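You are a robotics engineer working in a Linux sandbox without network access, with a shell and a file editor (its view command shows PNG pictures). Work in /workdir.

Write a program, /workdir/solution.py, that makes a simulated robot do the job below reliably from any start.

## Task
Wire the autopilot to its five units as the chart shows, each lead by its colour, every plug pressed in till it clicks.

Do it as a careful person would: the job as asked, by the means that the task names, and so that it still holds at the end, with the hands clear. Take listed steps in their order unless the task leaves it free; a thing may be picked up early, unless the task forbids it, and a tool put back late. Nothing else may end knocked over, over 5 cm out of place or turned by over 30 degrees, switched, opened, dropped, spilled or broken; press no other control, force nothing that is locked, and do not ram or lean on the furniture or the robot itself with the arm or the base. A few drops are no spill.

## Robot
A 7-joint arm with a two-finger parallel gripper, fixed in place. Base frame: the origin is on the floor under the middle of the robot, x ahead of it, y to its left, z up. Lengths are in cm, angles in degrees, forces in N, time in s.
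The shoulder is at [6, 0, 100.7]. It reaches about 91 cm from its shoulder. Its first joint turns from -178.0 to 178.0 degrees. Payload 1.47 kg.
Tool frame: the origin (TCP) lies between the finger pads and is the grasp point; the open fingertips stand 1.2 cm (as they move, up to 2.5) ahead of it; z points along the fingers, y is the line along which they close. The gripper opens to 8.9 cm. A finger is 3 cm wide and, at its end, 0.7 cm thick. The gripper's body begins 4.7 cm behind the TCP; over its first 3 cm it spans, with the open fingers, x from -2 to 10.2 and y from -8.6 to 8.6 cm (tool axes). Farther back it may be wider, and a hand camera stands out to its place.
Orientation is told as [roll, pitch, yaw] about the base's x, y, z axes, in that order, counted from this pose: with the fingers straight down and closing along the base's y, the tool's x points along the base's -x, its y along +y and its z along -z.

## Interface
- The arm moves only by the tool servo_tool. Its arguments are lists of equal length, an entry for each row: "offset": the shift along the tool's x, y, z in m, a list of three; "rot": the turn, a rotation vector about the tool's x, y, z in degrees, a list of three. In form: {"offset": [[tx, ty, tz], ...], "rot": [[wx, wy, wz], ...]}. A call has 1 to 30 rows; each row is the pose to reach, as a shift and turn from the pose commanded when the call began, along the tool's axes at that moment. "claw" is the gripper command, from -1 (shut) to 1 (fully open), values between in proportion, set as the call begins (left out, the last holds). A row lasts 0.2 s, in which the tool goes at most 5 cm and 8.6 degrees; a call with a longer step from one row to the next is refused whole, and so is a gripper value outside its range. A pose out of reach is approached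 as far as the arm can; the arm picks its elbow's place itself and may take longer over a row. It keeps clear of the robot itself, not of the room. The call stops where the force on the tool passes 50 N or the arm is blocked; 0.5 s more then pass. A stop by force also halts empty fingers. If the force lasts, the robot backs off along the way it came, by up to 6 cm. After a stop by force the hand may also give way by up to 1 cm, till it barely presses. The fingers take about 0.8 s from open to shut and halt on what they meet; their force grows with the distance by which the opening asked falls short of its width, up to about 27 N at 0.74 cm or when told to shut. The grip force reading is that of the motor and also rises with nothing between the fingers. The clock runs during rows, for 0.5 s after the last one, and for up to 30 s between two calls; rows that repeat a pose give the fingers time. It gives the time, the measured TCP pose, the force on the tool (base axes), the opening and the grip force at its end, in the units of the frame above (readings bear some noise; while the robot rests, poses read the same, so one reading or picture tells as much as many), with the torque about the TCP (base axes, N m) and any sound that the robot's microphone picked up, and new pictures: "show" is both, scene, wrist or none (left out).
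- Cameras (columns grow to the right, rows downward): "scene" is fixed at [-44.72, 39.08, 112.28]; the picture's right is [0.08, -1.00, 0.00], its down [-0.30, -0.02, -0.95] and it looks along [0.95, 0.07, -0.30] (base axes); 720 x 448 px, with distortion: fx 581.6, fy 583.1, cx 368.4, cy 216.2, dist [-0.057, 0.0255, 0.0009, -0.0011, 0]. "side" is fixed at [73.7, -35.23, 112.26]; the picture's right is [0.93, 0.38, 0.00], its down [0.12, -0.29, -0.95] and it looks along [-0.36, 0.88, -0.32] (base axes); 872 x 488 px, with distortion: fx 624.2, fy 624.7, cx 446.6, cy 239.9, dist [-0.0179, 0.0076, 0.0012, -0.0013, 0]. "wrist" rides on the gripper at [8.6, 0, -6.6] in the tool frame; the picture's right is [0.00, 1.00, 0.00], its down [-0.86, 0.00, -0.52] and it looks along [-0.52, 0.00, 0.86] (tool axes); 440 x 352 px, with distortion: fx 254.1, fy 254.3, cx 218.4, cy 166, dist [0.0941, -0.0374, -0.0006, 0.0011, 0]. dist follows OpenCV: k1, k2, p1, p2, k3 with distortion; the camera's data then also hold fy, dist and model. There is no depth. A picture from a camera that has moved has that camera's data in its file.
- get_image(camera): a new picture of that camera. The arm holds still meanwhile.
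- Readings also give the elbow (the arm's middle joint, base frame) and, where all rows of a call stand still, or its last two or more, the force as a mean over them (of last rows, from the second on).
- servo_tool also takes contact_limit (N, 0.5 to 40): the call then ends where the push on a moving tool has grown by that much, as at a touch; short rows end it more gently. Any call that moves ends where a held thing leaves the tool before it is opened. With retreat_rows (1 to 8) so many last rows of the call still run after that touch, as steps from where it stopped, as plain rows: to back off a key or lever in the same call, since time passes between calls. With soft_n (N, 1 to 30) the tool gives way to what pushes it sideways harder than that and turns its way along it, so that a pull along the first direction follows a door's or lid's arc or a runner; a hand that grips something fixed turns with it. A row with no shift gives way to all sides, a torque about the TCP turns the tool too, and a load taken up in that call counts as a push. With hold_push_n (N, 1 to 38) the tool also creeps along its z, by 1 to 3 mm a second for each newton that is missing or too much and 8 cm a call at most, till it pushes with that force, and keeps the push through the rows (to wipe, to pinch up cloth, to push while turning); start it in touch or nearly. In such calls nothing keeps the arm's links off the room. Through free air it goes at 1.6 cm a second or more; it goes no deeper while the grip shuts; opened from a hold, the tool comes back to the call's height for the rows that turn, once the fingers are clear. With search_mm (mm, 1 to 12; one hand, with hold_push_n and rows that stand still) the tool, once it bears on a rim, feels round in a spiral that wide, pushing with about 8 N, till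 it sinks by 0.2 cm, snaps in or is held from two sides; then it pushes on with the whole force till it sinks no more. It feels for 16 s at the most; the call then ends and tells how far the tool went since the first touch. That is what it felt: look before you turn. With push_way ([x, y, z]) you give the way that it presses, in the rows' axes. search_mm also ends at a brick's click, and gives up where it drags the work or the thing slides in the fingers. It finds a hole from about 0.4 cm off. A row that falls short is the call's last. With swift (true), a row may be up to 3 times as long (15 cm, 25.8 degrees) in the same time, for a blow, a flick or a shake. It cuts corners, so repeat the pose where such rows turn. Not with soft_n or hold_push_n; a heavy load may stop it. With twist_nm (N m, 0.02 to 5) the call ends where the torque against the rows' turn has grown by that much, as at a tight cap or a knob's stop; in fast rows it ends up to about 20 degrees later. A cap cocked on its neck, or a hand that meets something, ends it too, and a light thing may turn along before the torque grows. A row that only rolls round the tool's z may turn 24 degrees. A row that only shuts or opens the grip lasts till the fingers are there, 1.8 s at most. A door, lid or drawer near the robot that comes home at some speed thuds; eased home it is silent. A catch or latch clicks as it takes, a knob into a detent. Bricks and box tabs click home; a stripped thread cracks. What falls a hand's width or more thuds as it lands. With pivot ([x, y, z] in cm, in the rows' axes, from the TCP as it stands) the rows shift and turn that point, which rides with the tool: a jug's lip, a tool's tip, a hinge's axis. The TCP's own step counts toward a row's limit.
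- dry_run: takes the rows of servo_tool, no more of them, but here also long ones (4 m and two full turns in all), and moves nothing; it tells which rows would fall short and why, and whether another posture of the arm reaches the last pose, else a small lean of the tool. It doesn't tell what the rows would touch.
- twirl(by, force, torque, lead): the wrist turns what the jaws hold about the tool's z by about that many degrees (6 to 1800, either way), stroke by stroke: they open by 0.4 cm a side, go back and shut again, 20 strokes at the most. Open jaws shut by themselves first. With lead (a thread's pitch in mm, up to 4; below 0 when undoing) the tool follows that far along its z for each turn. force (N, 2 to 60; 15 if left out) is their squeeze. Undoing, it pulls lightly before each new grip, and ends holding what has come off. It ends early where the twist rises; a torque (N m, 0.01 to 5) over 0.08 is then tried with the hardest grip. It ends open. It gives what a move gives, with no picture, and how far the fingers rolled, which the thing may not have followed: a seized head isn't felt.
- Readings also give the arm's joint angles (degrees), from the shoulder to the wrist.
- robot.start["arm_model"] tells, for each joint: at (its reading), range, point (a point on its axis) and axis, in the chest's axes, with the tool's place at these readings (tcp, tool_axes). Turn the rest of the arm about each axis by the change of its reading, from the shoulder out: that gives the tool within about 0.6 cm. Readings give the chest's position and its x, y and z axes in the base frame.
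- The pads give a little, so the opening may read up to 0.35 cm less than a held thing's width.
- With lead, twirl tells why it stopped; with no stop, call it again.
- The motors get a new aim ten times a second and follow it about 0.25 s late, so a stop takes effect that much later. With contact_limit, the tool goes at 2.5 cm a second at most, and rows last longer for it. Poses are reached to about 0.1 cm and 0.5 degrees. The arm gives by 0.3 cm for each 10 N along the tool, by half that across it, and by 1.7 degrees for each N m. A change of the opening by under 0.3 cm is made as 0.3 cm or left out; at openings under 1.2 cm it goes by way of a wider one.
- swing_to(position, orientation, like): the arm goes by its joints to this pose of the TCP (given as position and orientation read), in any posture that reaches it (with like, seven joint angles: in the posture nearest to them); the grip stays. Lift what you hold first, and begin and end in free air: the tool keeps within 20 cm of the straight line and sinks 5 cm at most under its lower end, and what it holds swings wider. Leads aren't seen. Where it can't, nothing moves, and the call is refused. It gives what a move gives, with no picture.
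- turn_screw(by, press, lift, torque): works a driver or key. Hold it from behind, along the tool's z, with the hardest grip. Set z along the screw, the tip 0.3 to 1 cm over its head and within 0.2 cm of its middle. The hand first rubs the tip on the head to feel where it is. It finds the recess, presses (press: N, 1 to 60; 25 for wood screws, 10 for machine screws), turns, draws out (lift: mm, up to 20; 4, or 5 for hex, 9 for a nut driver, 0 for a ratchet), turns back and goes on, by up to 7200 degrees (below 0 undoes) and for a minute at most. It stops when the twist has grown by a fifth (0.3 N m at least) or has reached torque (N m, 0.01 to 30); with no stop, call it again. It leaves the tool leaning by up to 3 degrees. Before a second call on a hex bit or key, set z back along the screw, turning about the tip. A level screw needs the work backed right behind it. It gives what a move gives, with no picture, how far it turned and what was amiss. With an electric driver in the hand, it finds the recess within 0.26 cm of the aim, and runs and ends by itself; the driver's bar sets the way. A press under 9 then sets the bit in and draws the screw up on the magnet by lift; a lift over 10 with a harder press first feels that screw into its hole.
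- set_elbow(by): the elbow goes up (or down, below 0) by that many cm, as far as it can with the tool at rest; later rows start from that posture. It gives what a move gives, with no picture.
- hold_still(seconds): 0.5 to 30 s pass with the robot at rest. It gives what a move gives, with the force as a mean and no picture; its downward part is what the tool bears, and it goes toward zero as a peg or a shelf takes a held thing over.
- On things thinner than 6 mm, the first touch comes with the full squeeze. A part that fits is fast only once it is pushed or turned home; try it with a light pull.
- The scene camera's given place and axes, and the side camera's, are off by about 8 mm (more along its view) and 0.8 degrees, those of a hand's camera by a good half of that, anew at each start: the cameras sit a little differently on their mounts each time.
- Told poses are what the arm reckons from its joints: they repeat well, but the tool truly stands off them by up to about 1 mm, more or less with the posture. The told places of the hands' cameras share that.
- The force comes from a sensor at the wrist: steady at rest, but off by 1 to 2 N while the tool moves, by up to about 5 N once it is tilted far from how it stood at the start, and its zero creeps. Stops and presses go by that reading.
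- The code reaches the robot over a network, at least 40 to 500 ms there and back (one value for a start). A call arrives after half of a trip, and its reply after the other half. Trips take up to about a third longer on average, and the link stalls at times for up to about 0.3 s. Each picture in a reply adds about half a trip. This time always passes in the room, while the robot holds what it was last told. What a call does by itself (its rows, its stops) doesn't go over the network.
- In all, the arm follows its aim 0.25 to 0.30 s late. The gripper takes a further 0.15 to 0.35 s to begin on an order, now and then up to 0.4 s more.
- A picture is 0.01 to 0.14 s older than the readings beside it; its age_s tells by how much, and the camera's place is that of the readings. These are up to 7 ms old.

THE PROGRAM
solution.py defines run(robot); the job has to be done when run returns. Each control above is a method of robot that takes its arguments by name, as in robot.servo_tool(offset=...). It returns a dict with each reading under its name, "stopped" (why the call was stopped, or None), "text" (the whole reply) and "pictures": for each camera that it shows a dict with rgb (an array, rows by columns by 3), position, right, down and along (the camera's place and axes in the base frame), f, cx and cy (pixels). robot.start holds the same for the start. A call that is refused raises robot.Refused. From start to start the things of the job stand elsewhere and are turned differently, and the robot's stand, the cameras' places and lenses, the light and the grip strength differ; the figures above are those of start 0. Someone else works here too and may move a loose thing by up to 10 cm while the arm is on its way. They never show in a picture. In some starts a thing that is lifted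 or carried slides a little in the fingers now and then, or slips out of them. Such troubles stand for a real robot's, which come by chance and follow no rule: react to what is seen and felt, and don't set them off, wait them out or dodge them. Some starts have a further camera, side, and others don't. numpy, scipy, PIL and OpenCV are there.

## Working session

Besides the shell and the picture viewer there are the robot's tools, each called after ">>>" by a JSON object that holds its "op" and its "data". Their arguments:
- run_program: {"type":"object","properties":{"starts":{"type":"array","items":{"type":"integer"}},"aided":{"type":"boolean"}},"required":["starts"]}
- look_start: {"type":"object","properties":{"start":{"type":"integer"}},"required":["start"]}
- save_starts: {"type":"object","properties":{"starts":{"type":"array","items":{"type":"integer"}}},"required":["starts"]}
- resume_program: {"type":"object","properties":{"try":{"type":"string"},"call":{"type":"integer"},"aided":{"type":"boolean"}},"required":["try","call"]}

Start 0 reads:
clock: 0.0
position: [1.44, 49.05, 107.62]
orientation: [0.0, 0.0, 0.0]
wrist_force: [0.0, 0.0, 0.0]
moment: [0.0, 0.0, 0.0]
width: 8.87
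finger_force: 0.0
joint angles: [95.1, 2.8, 0.3, 95.7, 0.0, 81.5, -84.6]
elbow: [5.41, 6.61, 129.71]
chest position: [-0.0, 0.0, 100.7]
chest axes: [[1.0, 0.0, 0.0], [0.0, 1.0, 0.0], [0.0, 0.0, 1.0]]
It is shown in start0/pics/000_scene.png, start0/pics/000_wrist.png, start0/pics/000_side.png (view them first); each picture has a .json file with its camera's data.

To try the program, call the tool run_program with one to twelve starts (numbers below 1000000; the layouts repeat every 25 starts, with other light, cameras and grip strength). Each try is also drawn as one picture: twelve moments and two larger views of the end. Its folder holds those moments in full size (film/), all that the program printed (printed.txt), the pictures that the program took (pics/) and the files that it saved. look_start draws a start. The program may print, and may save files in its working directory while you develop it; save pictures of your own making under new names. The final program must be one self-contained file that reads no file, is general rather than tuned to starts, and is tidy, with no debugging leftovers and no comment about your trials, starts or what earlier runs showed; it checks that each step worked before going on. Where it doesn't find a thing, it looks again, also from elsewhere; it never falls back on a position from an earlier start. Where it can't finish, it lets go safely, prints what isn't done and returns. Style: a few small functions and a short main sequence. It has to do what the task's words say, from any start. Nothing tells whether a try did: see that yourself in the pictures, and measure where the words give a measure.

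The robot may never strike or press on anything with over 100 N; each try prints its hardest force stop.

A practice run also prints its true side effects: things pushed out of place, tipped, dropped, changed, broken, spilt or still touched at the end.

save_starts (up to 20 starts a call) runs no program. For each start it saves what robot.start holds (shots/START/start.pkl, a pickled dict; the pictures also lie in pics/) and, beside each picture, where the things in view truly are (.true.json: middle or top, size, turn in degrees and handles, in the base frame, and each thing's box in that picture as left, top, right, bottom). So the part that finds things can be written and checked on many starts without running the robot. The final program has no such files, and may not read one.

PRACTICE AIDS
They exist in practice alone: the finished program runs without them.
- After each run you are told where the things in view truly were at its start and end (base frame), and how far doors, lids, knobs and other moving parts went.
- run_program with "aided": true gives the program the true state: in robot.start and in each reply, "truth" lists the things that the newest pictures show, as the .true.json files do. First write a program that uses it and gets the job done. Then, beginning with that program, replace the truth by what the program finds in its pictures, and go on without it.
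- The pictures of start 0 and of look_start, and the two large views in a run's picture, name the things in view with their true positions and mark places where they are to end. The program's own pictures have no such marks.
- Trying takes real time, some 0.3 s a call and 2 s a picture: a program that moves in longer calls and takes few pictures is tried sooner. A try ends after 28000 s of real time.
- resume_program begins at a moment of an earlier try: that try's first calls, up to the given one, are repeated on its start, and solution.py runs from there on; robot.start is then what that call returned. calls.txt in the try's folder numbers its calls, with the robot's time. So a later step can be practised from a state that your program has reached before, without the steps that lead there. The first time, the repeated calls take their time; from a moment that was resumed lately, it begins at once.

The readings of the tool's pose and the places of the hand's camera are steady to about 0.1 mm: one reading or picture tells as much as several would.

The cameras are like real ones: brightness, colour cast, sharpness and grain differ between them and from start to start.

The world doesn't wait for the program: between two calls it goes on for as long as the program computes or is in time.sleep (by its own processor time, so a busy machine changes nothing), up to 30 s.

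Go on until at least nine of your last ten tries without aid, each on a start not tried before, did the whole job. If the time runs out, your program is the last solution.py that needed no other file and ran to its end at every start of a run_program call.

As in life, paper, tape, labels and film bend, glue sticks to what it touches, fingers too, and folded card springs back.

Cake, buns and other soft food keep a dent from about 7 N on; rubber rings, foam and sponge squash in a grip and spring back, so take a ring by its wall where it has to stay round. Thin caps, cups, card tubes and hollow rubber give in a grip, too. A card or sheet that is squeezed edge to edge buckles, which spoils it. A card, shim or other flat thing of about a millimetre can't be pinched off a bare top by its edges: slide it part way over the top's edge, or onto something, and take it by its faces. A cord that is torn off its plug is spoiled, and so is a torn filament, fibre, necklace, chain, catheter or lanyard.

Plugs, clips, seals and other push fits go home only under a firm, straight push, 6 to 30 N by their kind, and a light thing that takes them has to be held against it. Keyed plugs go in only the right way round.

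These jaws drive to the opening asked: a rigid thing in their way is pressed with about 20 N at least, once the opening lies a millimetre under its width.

```bash
cd /workdir; ls -laR . | head -50; cat start0/pics/*.json; nproc; free -g
```

```text
.:
total 16
drwxr-xr-x  4 agent agent 4096 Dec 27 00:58 .
drwxr-xr-x 22 root  root  4096 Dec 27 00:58 ..
drwxr-xr-x  2 agent agent 4096 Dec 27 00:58 pics
drwxr-xr-x  3 agent agent 4096 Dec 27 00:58 start0

./pics:
total 8
drwxr-xr-x 2 agent agent 4096 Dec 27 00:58 .
drwxr-xr-x 4 agent agent 4096 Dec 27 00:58 ..

./start0:
total 12
drwxr-xr-x 3 agent agent 4096 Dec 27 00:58 .
drwxr-xr-x 4 agent agent 4096 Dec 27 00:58 ..
drwxr-xr-x 2 agent agent 4096 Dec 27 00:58 pics

./start0/pics:
total 1168
drwxr-xr-x 2 agent agent   4096 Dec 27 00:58 .
drwxr-xr-x 3 agent agent   4096 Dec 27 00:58 ..
-rw-r--r-- 1 agent agent    270 Jan  1  1970 000_scene.json
-rw-r--r-- 1 agent agent 401781 Jan  1  1970 000_scene.png
-rw-r--r-- 1 agent agent    274 Jan  1  1970 000_side.json
-rw-r--r-- 1 agent agent 549874 Jan  1  1970 000_side.png
-rw-r--r-- 1 agent agent    272 Jan  1  1970 000_wrist.json
-rw-r--r-- 1 agent agent 216475 Jan  1  1970 000_wrist.png
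{"position": [-44.72, 39.08, 112.28], "right": [0.0765, -0.9971, 0.0], "down": [-0.2992, -0.023, -0.9539], "along": [0.9511, 0.073, -0.3], "f": 581.6, "cx": 368.4, "cy": 216.2, "fy": 583.1, "dist": [-0.057, 0.0255, 0.0009, -0.0011, 0], "model": "radial", "age_s": 0.037}{"position": [73.7, -35.23, 112.26], "right": [0.9259, 0.3777, 0.0], "down": [0.1196, -0.2932, -0.9485], "along": [-0.3583, 0.8782, -0.3167], "f": 624.2, "cx": 446.6, "cy": 239.9, "fy": 624.7, "dist": [-0.0179, 0.0076, 0.0012, -0.0013, 0], "model": "radial", "age_s": 0.046}{"position": [-7.18, 49.02, 114.26], "right": [-0.0007, 1.0, -0.0017], "down": [0.8559, 0.0014, 0.517], "along": [0.517, -0.0011, -0.8559], "f": 254.1, "cx": 218.4, "cy": 166.0, "fy": 254.3, "dist": [0.0941, -0.0374, -0.0006, 0.0011, 0], "model": "radial", "age_s": 0.036}2
               total        used        free      shared  buff/cache   available
Mem:               3           0           3           0           0           3
Swap:              0           0           0
```

View /workdir/start0/pics/000_scene.png

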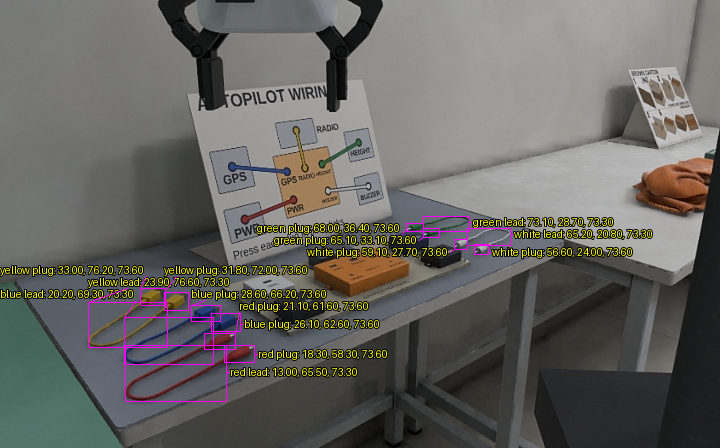

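View /workdir/start0/pics/000_wrist.png

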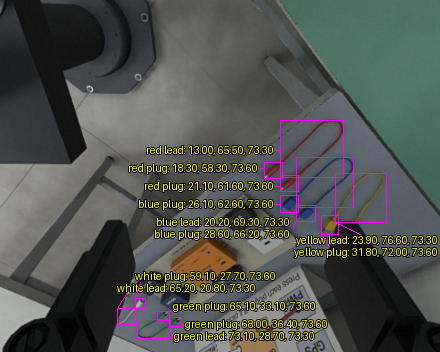

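View /workdir/start0/pics/000_side.png

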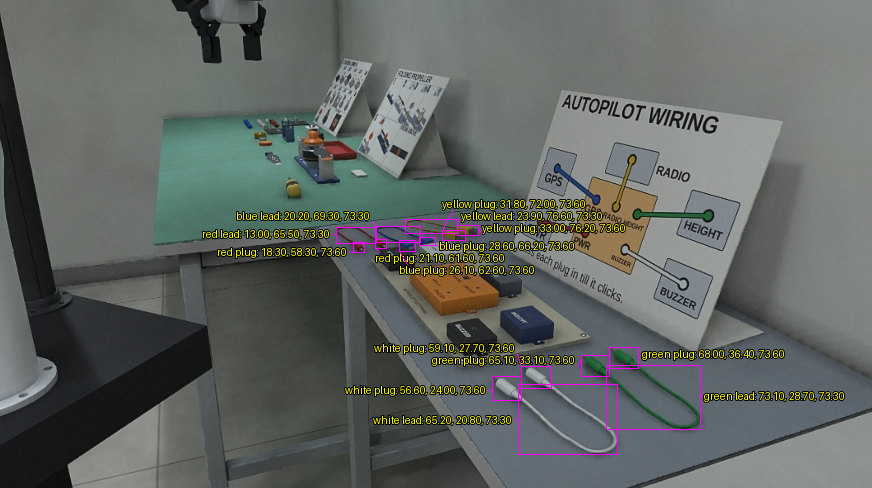

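>>> {"op": "save_starts", "data": {"starts": [0,1,2,3,4,5,6,7,8,9,10,11]}}

```text
shots/0: start.pkl, pics/000_scene.true.json, pics/000_wrist.true.json, pics/000_side.true.json
shots/1: start.pkl, pics/000_scene.true.json, pics/000_wrist.true.json, pics/000_side.true.json
shots/2: start.pkl, pics/000_scene.true.json, pics/000_wrist.true.json, pics/000_side.true.json
shots/3: start.pkl, pics/000_scene.true.json, pics/000_wrist.true.json, pics/000_side.true.json
shots/4: start.pkl, pics/000_scene.true.json, pics/000_wrist.true.json, pics/000_side.true.json
shots/5: start.pkl, pics/000_scene.true.json, pics/000_wrist.true.json, pics/000_side.true.json
shots/6: start.pkl, pics/000_scene.true.json, pics/000_wrist.true.json, pics/000_side.true.json
shots/7: start.pkl, pics/000_scene.true.json, pics/000_wrist.true.json, pics/000_side.true.json
shots/8: start.pkl, pics/000_scene.true.json, pics/000_wrist.true.json, pics/000_side.true.json
shots/9: start.pkl, pics/000_scene.true.json, pics/000_wrist.true.json, pics/000_side.true.json
shots/10: start.pkl, pics/000_scene.true.json, pics/000_wrist.true.json, pics/000_side.true.json
shots/11: start.pkl, pics/000_scene.true.json, pics/000_wrist.true.json, pics/000_side.true.json
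```

```bash
cd /workdir; ls shots/0 shots/0/pics; cat shots/0/pics/000_side.true.json; echo; python3 -c "
import pickle
d=pickle.load(open('shots/0/start.pkl','rb'))
for k,v in d.items():
    if k=='pictures':
        for c,p in v.items(): print(c,{a:(b if a!='rgb' else b.shape) for a,b in p.items()})
    else: print(k,v)
"; python3 -c "
import sys,numpy,scipy,cv2,PIL;print(sys.version,numpy.__version__,scipy.__version__,cv2.__version__,PIL.__version__)"; pip list 2>/dev/null
```

```text
shots/0:
pics
start.pkl

shots/0/pics:
000_scene.json
000_scene.png
000_scene.true.json
000_side.json
000_side.png
000_side.true.json
000_wrist.json
000_wrist.png
000_wrist.true.json
{"time_s": 0.0, "things": [{"name": "red lead", "centre": [13.0, 65.5, 73.3], "corners": [[8.2, 67.0, 73.2], [16.4, 59.9, 73.6], [19.2, 63.2, 73.6], [10.4, 69.6, 73.2]], "top_z": 73.6, "box": [336, 227, 375, 243]}, {"name": "red plug", "centre": [18.3, 58.3, 73.6], "size": [1.2, 1.2, 3.6], "yaw": -130.0, "tilt": 90, "foot_top_z": [73.0, 74.2], "box": [353, 242, 364, 252]}, {"name": "red plug", "centre": [21.1, 61.6, 73.6], "size": [1.2, 1.2, 3.6], "yaw": -130.0, "tilt": 90, "foot_top_z": [73.0, 74.2], "box": [375, 239, 386, 248]}, {"name": "blue lead", "centre": [20.2, 69.3, 73.3], "corners": [[15.4, 70.6, 73.2], [24.1, 63.9, 73.6], [26.6, 67.6, 73.6], [17.5, 73.3, 73.2]], "top_z": 73.6, "box": [376, 226, 420, 242]}, {"name": "blue plug", "centre": [26.1, 62.6, 73.6], "size": [1.7, 1.2, 3.5], "yaw": -124.0, "tilt": 90, "foot_top_z": [73.0, 74.2], "box": [399, 240, 415, 251]}, {"name": "blue plug", "centre": [28.6, 66.2, 73.6], "size": [1.7, 1.2, 3.5], "yaw": -124.0, "tilt": 90, "foot_top_z": [73.0, 74.2], "box": [419, 237, 435, 245]}, {"name": "yellow lead", "centre": [23.9, 76.6, 73.3], "corners": [[19.3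, 76.2, 73.2], [29.3, 72.7, 73.6], [30.5, 76.9, 73.6], [19.7, 79.4, 73.2]], "top_z": 73.6, "box": [405, 219, 457, 233]}, {"name": "yellow plug", "centre": [31.8, 72.0, 73.6], "size": [1.7, 1.2, 3.9], "yaw": -106.0, "tilt": 90, "foot_top_z": [73.0, 74.2], "box": [442, 230, 465, 240]}, {"name": "yellow plug", "centre": [33.0, 76.2, 73.6], "size": [1.7, 1.2, 3.9], "yaw": -106.0, "tilt": 90, "foot_top_z": [73.0, 74.2], "box": [457, 225, 478, 235]}, {"name": "green lead", "centre": [73.1, 28.7, 73.3], "corners": [[67.1, 31.3, 73.6], [75.6, 24.2, 73.2], [77.5, 26.6, 73.2], [70.0, 34.5, 73.6]], "top_z": 73.6, "box": [606, 365, 700, 429]}, {"name": "green plug", "centre": [65.1, 33.1, 73.6], "size": [1.2, 1.2, 4.0], "yaw": 47.0, "tilt": 90, "foot_top_z": [73.0, 74.2], "box": [581, 355, 609, 376]}, {"name": "green plug", "centre": [68.0, 36.4, 73.6], "size": [1.2, 1.2, 4.0], "yaw": 47.0, "tilt": 90, "foot_top_z": [73.0, 74.2], "box": [609, 347, 638, 368]}, {"name": "white lead", "centre": [65.2, 20.8, 73.3], "corners": [[58.9, 22.5, 73.6], [68.3, 16.7, 73.2], [69.8, 19.3, 73.2], [61.3, 26.1, 73.6]], "top_z": 73.6, "box": [518, 384, 617, 454]}, {"name": "white plug", "centre": [56.6, 24.0, 73.6], "size": [1.2, 1.2, 4.0], "yaw": 56.0, "tilt": 90, "foot_top_z": [73.0, 74.2], "box": [492, 376, 521, 400]}, {"name": "white plug", "centre": [59.1, 27.7, 73.6], "size": [1.2, 1.2, 4.0], "yaw": 56.0, "tilt": 90, "foot_top_z": [73.0, 74.2], "box": [521, 366, 551, 388]}]}
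stopped None
text clock: 0.0
position: [1.44, 49.05, 107.62]
orientation: [0.0, 0.0, 0.0]
wrist_force: [0.0, 0.0, 0.0]
moment: [0.0, 0.0, 0.0]
width: 8.87
finger_force: 0.0
joint angles: [95.1, 2.8, 0.3, 95.7, 0.0, 81.5, -84.6]
elbow: [5.41, 6.61, 129.71]
chest position: [-0.0, 0.0, 100.7]
chest axes: [[1.0, 0.0, 0.0], [0.0, 1.0, 0.0], [0.0, 0.0, 1.0]]
clock 0.0
position [1.44, 49.05, 107.62]
orientation [0.0, 0.0, 0.0]
wrist_force [0.0, 0.0, 0.0]
moment [0.0, 0.0, 0.0]
width 8.87
finger_force 0.0
joint angles [95.1, 2.8, 0.3, 95.7, 0.0, 81.5, -84.6]
elbow [5.41, 6.61, 129.71]
chest position [-0.0, 0.0, 100.7]
chest axes [[1.0, 0.0, 0.0], [0.0, 1.0, 0.0], [0.0, 0.0, 1.0]]
scene {'position': array([-44.72,  39.08, 112.28]), 'right': array([ 0.0765, -0.9971,  0.    ]), 'down': array([-0.2992, -0.023 , -0.9539]), 'along': array([ 0.9511,  0.073 , -0.3   ]), 'f': 581.6, 'cx': 368.4, 'cy': 216.2, 'fy': 583.1, 'dist': array([-0.057 ,  0.0255,  0.0009, -0.0011,  0.    ]), 'model': 'radial', 'age_s': 0.037, 'rgb': (448, 720, 3)}
wrist {'position': array([ -7.18,  49.02, 114.26]), 'right': array([-7.0e-04,  1.0e+00, -1.7e-03]), 'down': array([0.8559, 0.0014, 0.517 ]), 'along': array([ 0.517 , -0.0011, -0.8559]), 'f': 254.1, 'cx': 218.4, 'cy': 166.0, 'fy': 254.3, 'dist': array([ 0.0941, -0.0374, -0.0006,  0.0011,  0.    ]), 'model': 'radial', 'age_s': 0.036, 'rgb': (352, 440, 3)}
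side {'position': array([ 73.7 , -35.23, 112.26]), 'right': array([0.9259, 0.3777, 0.    ]), 'down': array([ 0.1196, -0.2932, -0.9485]), 'along': array([-0.3583,  0.8782, -0.3167]), 'f': 624.2, 'cx': 446.6, 'cy': 239.9, 'fy': 624.7, 'dist': array([-0.0179,  0.0076,  0.0012, -0.0013,  0.    ]), 'model': 'radial', 'age_s': 0.046, 'rgb': (488, 872, 3)}
arm_model {'at': [95.05, 2.77, 0.29, 95.72, -0.04, 81.52, -84.65], 'range': [[-175.0, 175.0], [-116.0, 118.0], [-175.0, 175.0], [-3.0, 181.0], [-175.0, 175.0], [-95.0, 178.0], [-175.0, 175.0]], 'point': [[6.0, 0.0, 0.0], [6.0, 0.0, 0.0], [5.88, 1.41, 29.27], [5.39, 6.63, 29.01], [2.13, 41.5, 31.62], [2.13, 41.5, 31.62], [1.42, 49.06, 21.92]], 'axis': [[0.0, 0.0, 1.0], [-0.9961, -0.0881, 0.0], [-0.0043, 0.0481, 0.9988], [-0.9957, -0.0931, 0.0002], [-0.0921, 0.9847, -0.1477], [-0.9956, -0.0932, -0.0005], [0.0005, -0.0002, -1.0]], 'slides': [False, False, False, False, False, False, False], 'tcp': [1.43, 49.06, 6.94], 'tool_axes': [[-1.0, 0.0001, -0.0005], [0.0001, 1.0, -0.0002], [0.0005, -0.0002, -1.0]]}
3.13.15 (main, Aug  5 2026, 12:25:43) [GCC 15.3.0] 2.3.5 1.16.1 4.12.0 12.3.0
```

>>> {"op": "save_starts", "data": {"starts": [12,13,14,15,16,17,18,19,20,21,22,23,24]}}

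```text
shots/12: start.pkl, pics/000_scene.true.json, pics/000_wrist.true.json, pics/000_side.true.json
shots/13: start.pkl, pics/000_scene.true.json, pics/000_wrist.true.json, pics/000_side.true.json
shots/14: start.pkl, pics/000_scene.true.json, pics/000_wrist.true.json, pics/000_side.true.json
shots/15: start.pkl, pics/000_scene.true.json, pics/000_wrist.true.json, pics/000_side.true.json
shots/16: start.pkl, pics/000_scene.true.json, pics/000_wrist.true.json, pics/000_side.true.json
shots/17: start.pkl, pics/000_scene.true.json, pics/000_wrist.true.json, pics/000_side.true.json
shots/18: start.pkl, pics/000_scene.true.json, pics/000_wrist.true.json, pics/000_side.true.json
shots/19: start.pkl, pics/000_scene.true.json, pics/000_wrist.true.json, pics/000_side.true.json
shots/20: start.pkl, pics/000_scene.true.json, pics/000_wrist.true.json, pics/000_side.true.json
shots/21: start.pkl, pics/000_scene.true.json, pics/000_wrist.true.json, pics/000_side.true.json
shots/22: start.pkl, pics/000_scene.true.json, pics/000_wrist.true.json, pics/000_side.true.json
shots/23: start.pkl, pics/000_scene.true.json, pics/000_wrist.true.json, pics/000_side.true.json
shots/24: start.pkl, pics/000_scene.true.json, pics/000_wrist.true.json, pics/000_side.true.json
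```

```bash
cd /workdir; mkdir -p dev; cat > dev/mont.py <<'E'
import pickle,cv2,numpy as np,sys
for cam,fn in (('scene','m_scene'),('side','m_side'),('wrist','m_wrist')):
    ims=[]
    for s in range(25):
        d=pickle.load(open(f'shots/{s}/start.pkl','rb'))
        if cam=='scene': print(s,d['position'],d['orientation'],d['joint angles'],d['chest position'],{c:(p['rgb'].shape,round(p['f']),np.round(p['position'])) for c,p in d['pictures'].items()})
        if cam in d['pictures']:
            im=d['pictures'][cam]['rgb'][:,:,::-1]
            im=cv2.resize(im,(640,400) if cam!='wrist' else (440,352))
        else: im=np.zeros((400,640,3),np.uint8)
        im=im.copy();cv2.putText(im,str(s),(5,30),0,1,(0,255,255),2);ims.append(im)
    for k in range(0,25,9):
        g=ims[k:k+9]
        while len(g)<9:g.append(np.zeros_like(g[0]))
        cv2.imwrite(f'dev/{fn}{k//9}.png',np.vstack([np.hstack(g[i:i+3]) for i in (0,3,6)]))
E
python3 dev/mont.py
```

```text
0 [1.44, 49.05, 107.62] [0.0, 0.0, 0.0] [95.1, 2.8, 0.3, 95.7, 0.0, 81.5, -84.6] [-0.0, 0.0, 100.7] {'scene': ((448, 720, 3), 582, array([-45.,  39., 112.])), 'wrist': ((352, 440, 3), 254, array([ -7.,  49., 114.])), 'side': ((488, 872, 3), 624, array([ 74., -35., 112.]))}
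1 [31.83, 33.6, 99.71] [0.0, 0.0, 0.0] [51.8, -9.8, 0.7, 122.5, 0.1, 67.3, -127.7] [0.0, -0.01, 100.69] {'scene': ((448, 720, 3), 582, array([-53.,  33., 106.])), 'wrist': ((352, 440, 3), 254, array([ 23.,  34., 106.])), 'side': ((488, 872, 3), 646, array([ 66., -43., 112.]))}
2 [16.54, 47.8, 104.56] [-0.1, 0.0, -0.1] [76.9, 2.0, 0.7, 101.6, 0.0, 76.5, -102.3] [0.0, -0.01, 100.69] {'scene': ((448, 720, 3), 580, array([-46.,  33., 137.])), 'wrist': ((352, 440, 3), 254, array([  8.,  48., 111.])), 'side': ((488, 872, 3), 646, array([ 25., -59., 120.]))}
3 [41.12, 21.2, 105.79] [-0.1, 0.1, -0.1] [59.4, -14.8, -24.8, 115.9, -6.3, 77.9, -143.2] [-0.0, -0.01, 100.7] {'scene': ((448, 720, 3), 582, array([ 67., -47., 114.])), 'wrist': ((352, 440, 3), 254, array([ 33.,  21., 112.])), 'side': ((488, 872, 3), 613, array([-50.,  55., 110.]))}
4 [19.51, 36.49, 99.3] [0.0, 0.0, 0.0] [65.4, -16.4, 3.9, 129.4, 1.2, 66.9, -111.4] [-0.0, 0.01, 100.69] {'scene': ((448, 720, 3), 576, array([ 33., -48., 135.])), 'wrist': ((352, 440, 3), 254, array([ 11.,  37., 106.])), 'side': ((488, 872, 3), 646, array([-37.,  68., 113.]))}
5 [11.49, 35.45, 108.54] [0.0, 0.0, 0.0] [81.2, -23.1, 0.0, 120.1, 0.0, 83.0, -98.8] [0.01, -0.0, 100.7] {'scene': ((448, 720, 3), 574, array([ 50., -59., 121.])), 'wrist': ((352, 440, 3), 254, array([  3.,  35., 115.])), 'side': ((488, 872, 3), 646, array([-52.,  33., 121.]))}
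6 [37.05, 20.76, 107.52] [0.0, 0.0, 0.0] [53.4, -21.4, -16.0, 119.4, -5.9, 81.2, -140.6] [0.01, -0.01, 100.7] {'scene': ((448, 720, 3), 582, array([ 57., -51., 107.])), 'wrist': ((352, 440, 3), 254, array([ 28.,  21., 114.])), 'side': ((488, 872, 3), 609, array([-34.,  83., 106.]))}
7 [45.95, -5.66, 105.43] [0.0, 0.0, 0.0] [-94.4, -46.2, 60.1, 114.9, 38.7, 92.0, 137.4] [0.01, 0.02, 100.7] {'scene': ((448, 720, 3), 582, array([-40.,  58., 106.])), 'wrist': ((352, 440, 3), 254, array([ 37.,  -6., 112.])), 'side': ((488, 872, 3), 646, array([ 42., -64., 106.]))}
8 [45.2, 10.03, 101.43] [0.0, 0.0, -0.1] [95.0, -40.9, -62.3, 121.3, -35.8, 82.4, -134.6] [0.03, -0.0, 100.7] {'scene': ((448, 720, 3), 582, array([ 52., -57., 110.])), 'wrist': ((352, 440, 3), 254, array([ 37.,  10., 108.])), 'side': ((488, 872, 3), 621, array([-38.,  80., 110.]))}
9 [-1.55, 44.13, 107.02] [0.0, 0.0, 0.0] [99.0, -6.2, 0.7, 106.8, 0.1, 79.4, -80.4] [-0.01, 0.02, 100.71] {'scene': ((448, 720, 3), 582, array([ 12.,   8., 171.])), 'wrist': ((352, 440, 3), 254, array([-10.,  44., 114.])), 'side': ((488, 872, 3), 597, array([ 75., -42., 104.]))}
10 [20.32, 31.63, 99.93] [-0.1, -0.1, 0.1] [66.7, -25.0, -0.8, 135.7, -0.5, 69.4, -114.0] [0.0, 0.0, 100.71] {'scene': ((448, 720, 3), 582, array([ 40., -55., 120.])), 'wrist': ((352, 440, 3), 254, array([ 12.,  32., 107.])), 'side': ((488, 872, 3), 646, array([-51.,  55., 112.]))}
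11 [23.49, 42.01, 104.28] [0.0, 0.0, 0.0] [64.7, -4.7, 2.5, 109.7, 0.2, 75.0, -112.8] [0.02, -0.0, 100.68] {'scene': ((448, 720, 3), 564, array([-26.,  83., 116.])), 'wrist': ((352, 440, 3), 254, array([ 15.,  42., 111.])), 'side': ((488, 872, 3), 620, array([ 53., -50., 116.]))}
12 [37.42, 11.55, 104.41] [0.0, 0.0, -0.1] [68.1, -37.0, -35.9, 129.9, -20.9, 82.0, -138.8] [0.0, -0.01, 100.7] {'scene': ((448, 720, 3), 579, array([-45.,  29., 133.])), 'wrist': ((352, 440, 3), 254, array([ 29.,  12., 111.])), 'side': ((488, 872, 3), 646, array([ 36., -55., 125.]))}
13 [49.65, -2.21, 101.11] [0.1, 0.0, 0.0] [85.9, -38.5, -70.3, 115.7, -36.3, 81.4, -153.3] [0.0, 0.0, 100.71] {'scene': ((448, 720, 3), 582, array([ 33., -69., 112.])), 'wrist': ((352, 440, 3), 254, array([ 41.,  -2., 108.])), 'side': ((488, 872, 3), 605, array([-44.,  51., 112.]))}
14 [27.82, 26.58, 98.94] [0.0, 0.0, 0.0] [50.3, -25.5, 0.3, 137.7, 0.1, 67.8, -129.5] [-0.0, -0.01, 100.7] {'scene': ((448, 720, 3), 582, array([-40.,  30., 142.])), 'wrist': ((352, 440, 3), 254, array([ 19.,  27., 106.])), 'side': ((488, 872, 3), 642, array([ 57., -59., 115.]))}
15 [38.67, 36.82, 108.36] [0.0, 0.0, 0.0] [48.3, 2.8, 0.1, 94.5, 0.0, 82.7, -131.6] [-0.0, 0.0, 100.68] {'scene': ((448, 720, 3), 582, array([-35.,  39., 123.])), 'wrist': ((352, 440, 3), 254, array([ 30.,  37., 115.])), 'side': ((488, 872, 3), 596, array([ 69., -54., 123.]))}
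16 [10.55, 45.57, 101.18] [0.0, 0.0, 0.0] [83.9, -3.7, 0.3, 113.7, 0.0, 70.0, -95.8] [0.01, -0.01, 100.69] {'scene': ((448, 720, 3), 582, array([ 27.,  -7., 172.])), 'wrist': ((352, 440, 3), 254, array([  2.,  46., 108.])), 'side': ((488, 872, 3), 579, array([ 72., -56., 115.]))}
17 [47.48, 21.41, 108.18] [0.0, 0.0, 0.0] [27.1, -2.3, 0.2, 100.7, 0.0, 81.6, -152.7] [-0.0, 0.01, 100.7] {'scene': ((448, 720, 3), 560, array([ 73., -54., 120.])), 'wrist': ((352, 440, 3), 254, array([ 39.,  21., 115.])), 'side': ((488, 872, 3), 645, array([-39.,  55., 104.]))}
18 [39.69, 35.76, 103.71] [0.0, 0.0, -0.1] [46.1, 2.3, 0.6, 102.7, 0.0, 75.0, -133.2] [0.01, -0.01, 100.72] {'scene': ((448, 720, 3), 580, array([ 56., -63., 106.])), 'wrist': ((352, 440, 3), 254, array([ 31.,  36., 110.])), 'side': ((488, 872, 3), 646, array([-29.,  76., 106.]))}
19 [28.5, 44.66, 101.06] [0.0, 0.0, 0.0] [63.1, 4.4, 0.1, 104.4, 0.0, 71.1, -116.8] [-0.02, 0.02, 100.7] {'scene': ((448, 720, 3), 582, array([-23.,  82., 106.])), 'wrist': ((352, 440, 3), 254, array([ 20.,  45., 108.])), 'side': ((488, 872, 3), 610, array([ 90., -49., 106.]))}
20 [1.59, 52.0, 107.39] [0.0, 0.0, -0.1] [94.3, 8.7, 0.6, 88.7, -0.1, 82.5, -85.0] [-0.0, -0.01, 100.71] {'scene': ((448, 720, 3), 582, array([-41.,  65., 121.])), 'wrist': ((352, 440, 3), 254, array([ -7.,  52., 114.])), 'side': ((488, 872, 3), 646, array([ 39., -47., 122.]))}
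21 [14.81, 46.26, 100.02] [0.0, 0.0, 0.0] [78.5, -0.9, 0.7, 112.5, 0.0, 68.5, -100.8] [0.0, -0.0, 100.7] {'scene': ((448, 720, 3), 571, array([-41.,  46., 113.])), 'wrist': ((352, 440, 3), 254, array([  6.,  46., 107.])), 'side': ((488, 872, 3), 646, array([ 48., -65., 113.]))}
22 [26.37, 40.12, 107.32] [0.1, 0.0, 0.0] [61.9, -5.8, 1.1, 105.9, 0.1, 79.7, -117.1] [0.0, 0.02, 100.7] {'scene': ((448, 720, 3), 578, array([-24.,  74., 109.])), 'wrist': ((352, 440, 3), 254, array([ 18.,  40., 114.])), 'side': ((488, 872, 3), 646, array([ 65., -63., 109.]))}
23 [42.54, 32.3, 102.9] [0.0, 0.0, 0.0] [39.3, 1.7, 2.2, 104.7, -0.1, 73.6, -138.5] [-0.01, 0.02, 100.7] {'scene': ((448, 720, 3), 565, array([-39.,  45., 106.])), 'wrist': ((352, 440, 3), 254, array([ 34.,  32., 110.])), 'side': ((488, 872, 3), 585, array([ 74., -63., 106.]))}
24 [44.18, 13.76, 104.12] [0.0, 0.0, -0.1] [94.0, -33.5, -58.2, 118.0, -28.3, 82.2, -135.1] [0.0, -0.02, 100.69] {'scene': ((448, 720, 3), 582, array([-43.,  31., 140.])), 'wrist': ((352, 440, 3), 254, array([ 35.,  14., 111.])), 'side': ((488, 872, 3), 646, array([ 85., -53., 107.]))}
```

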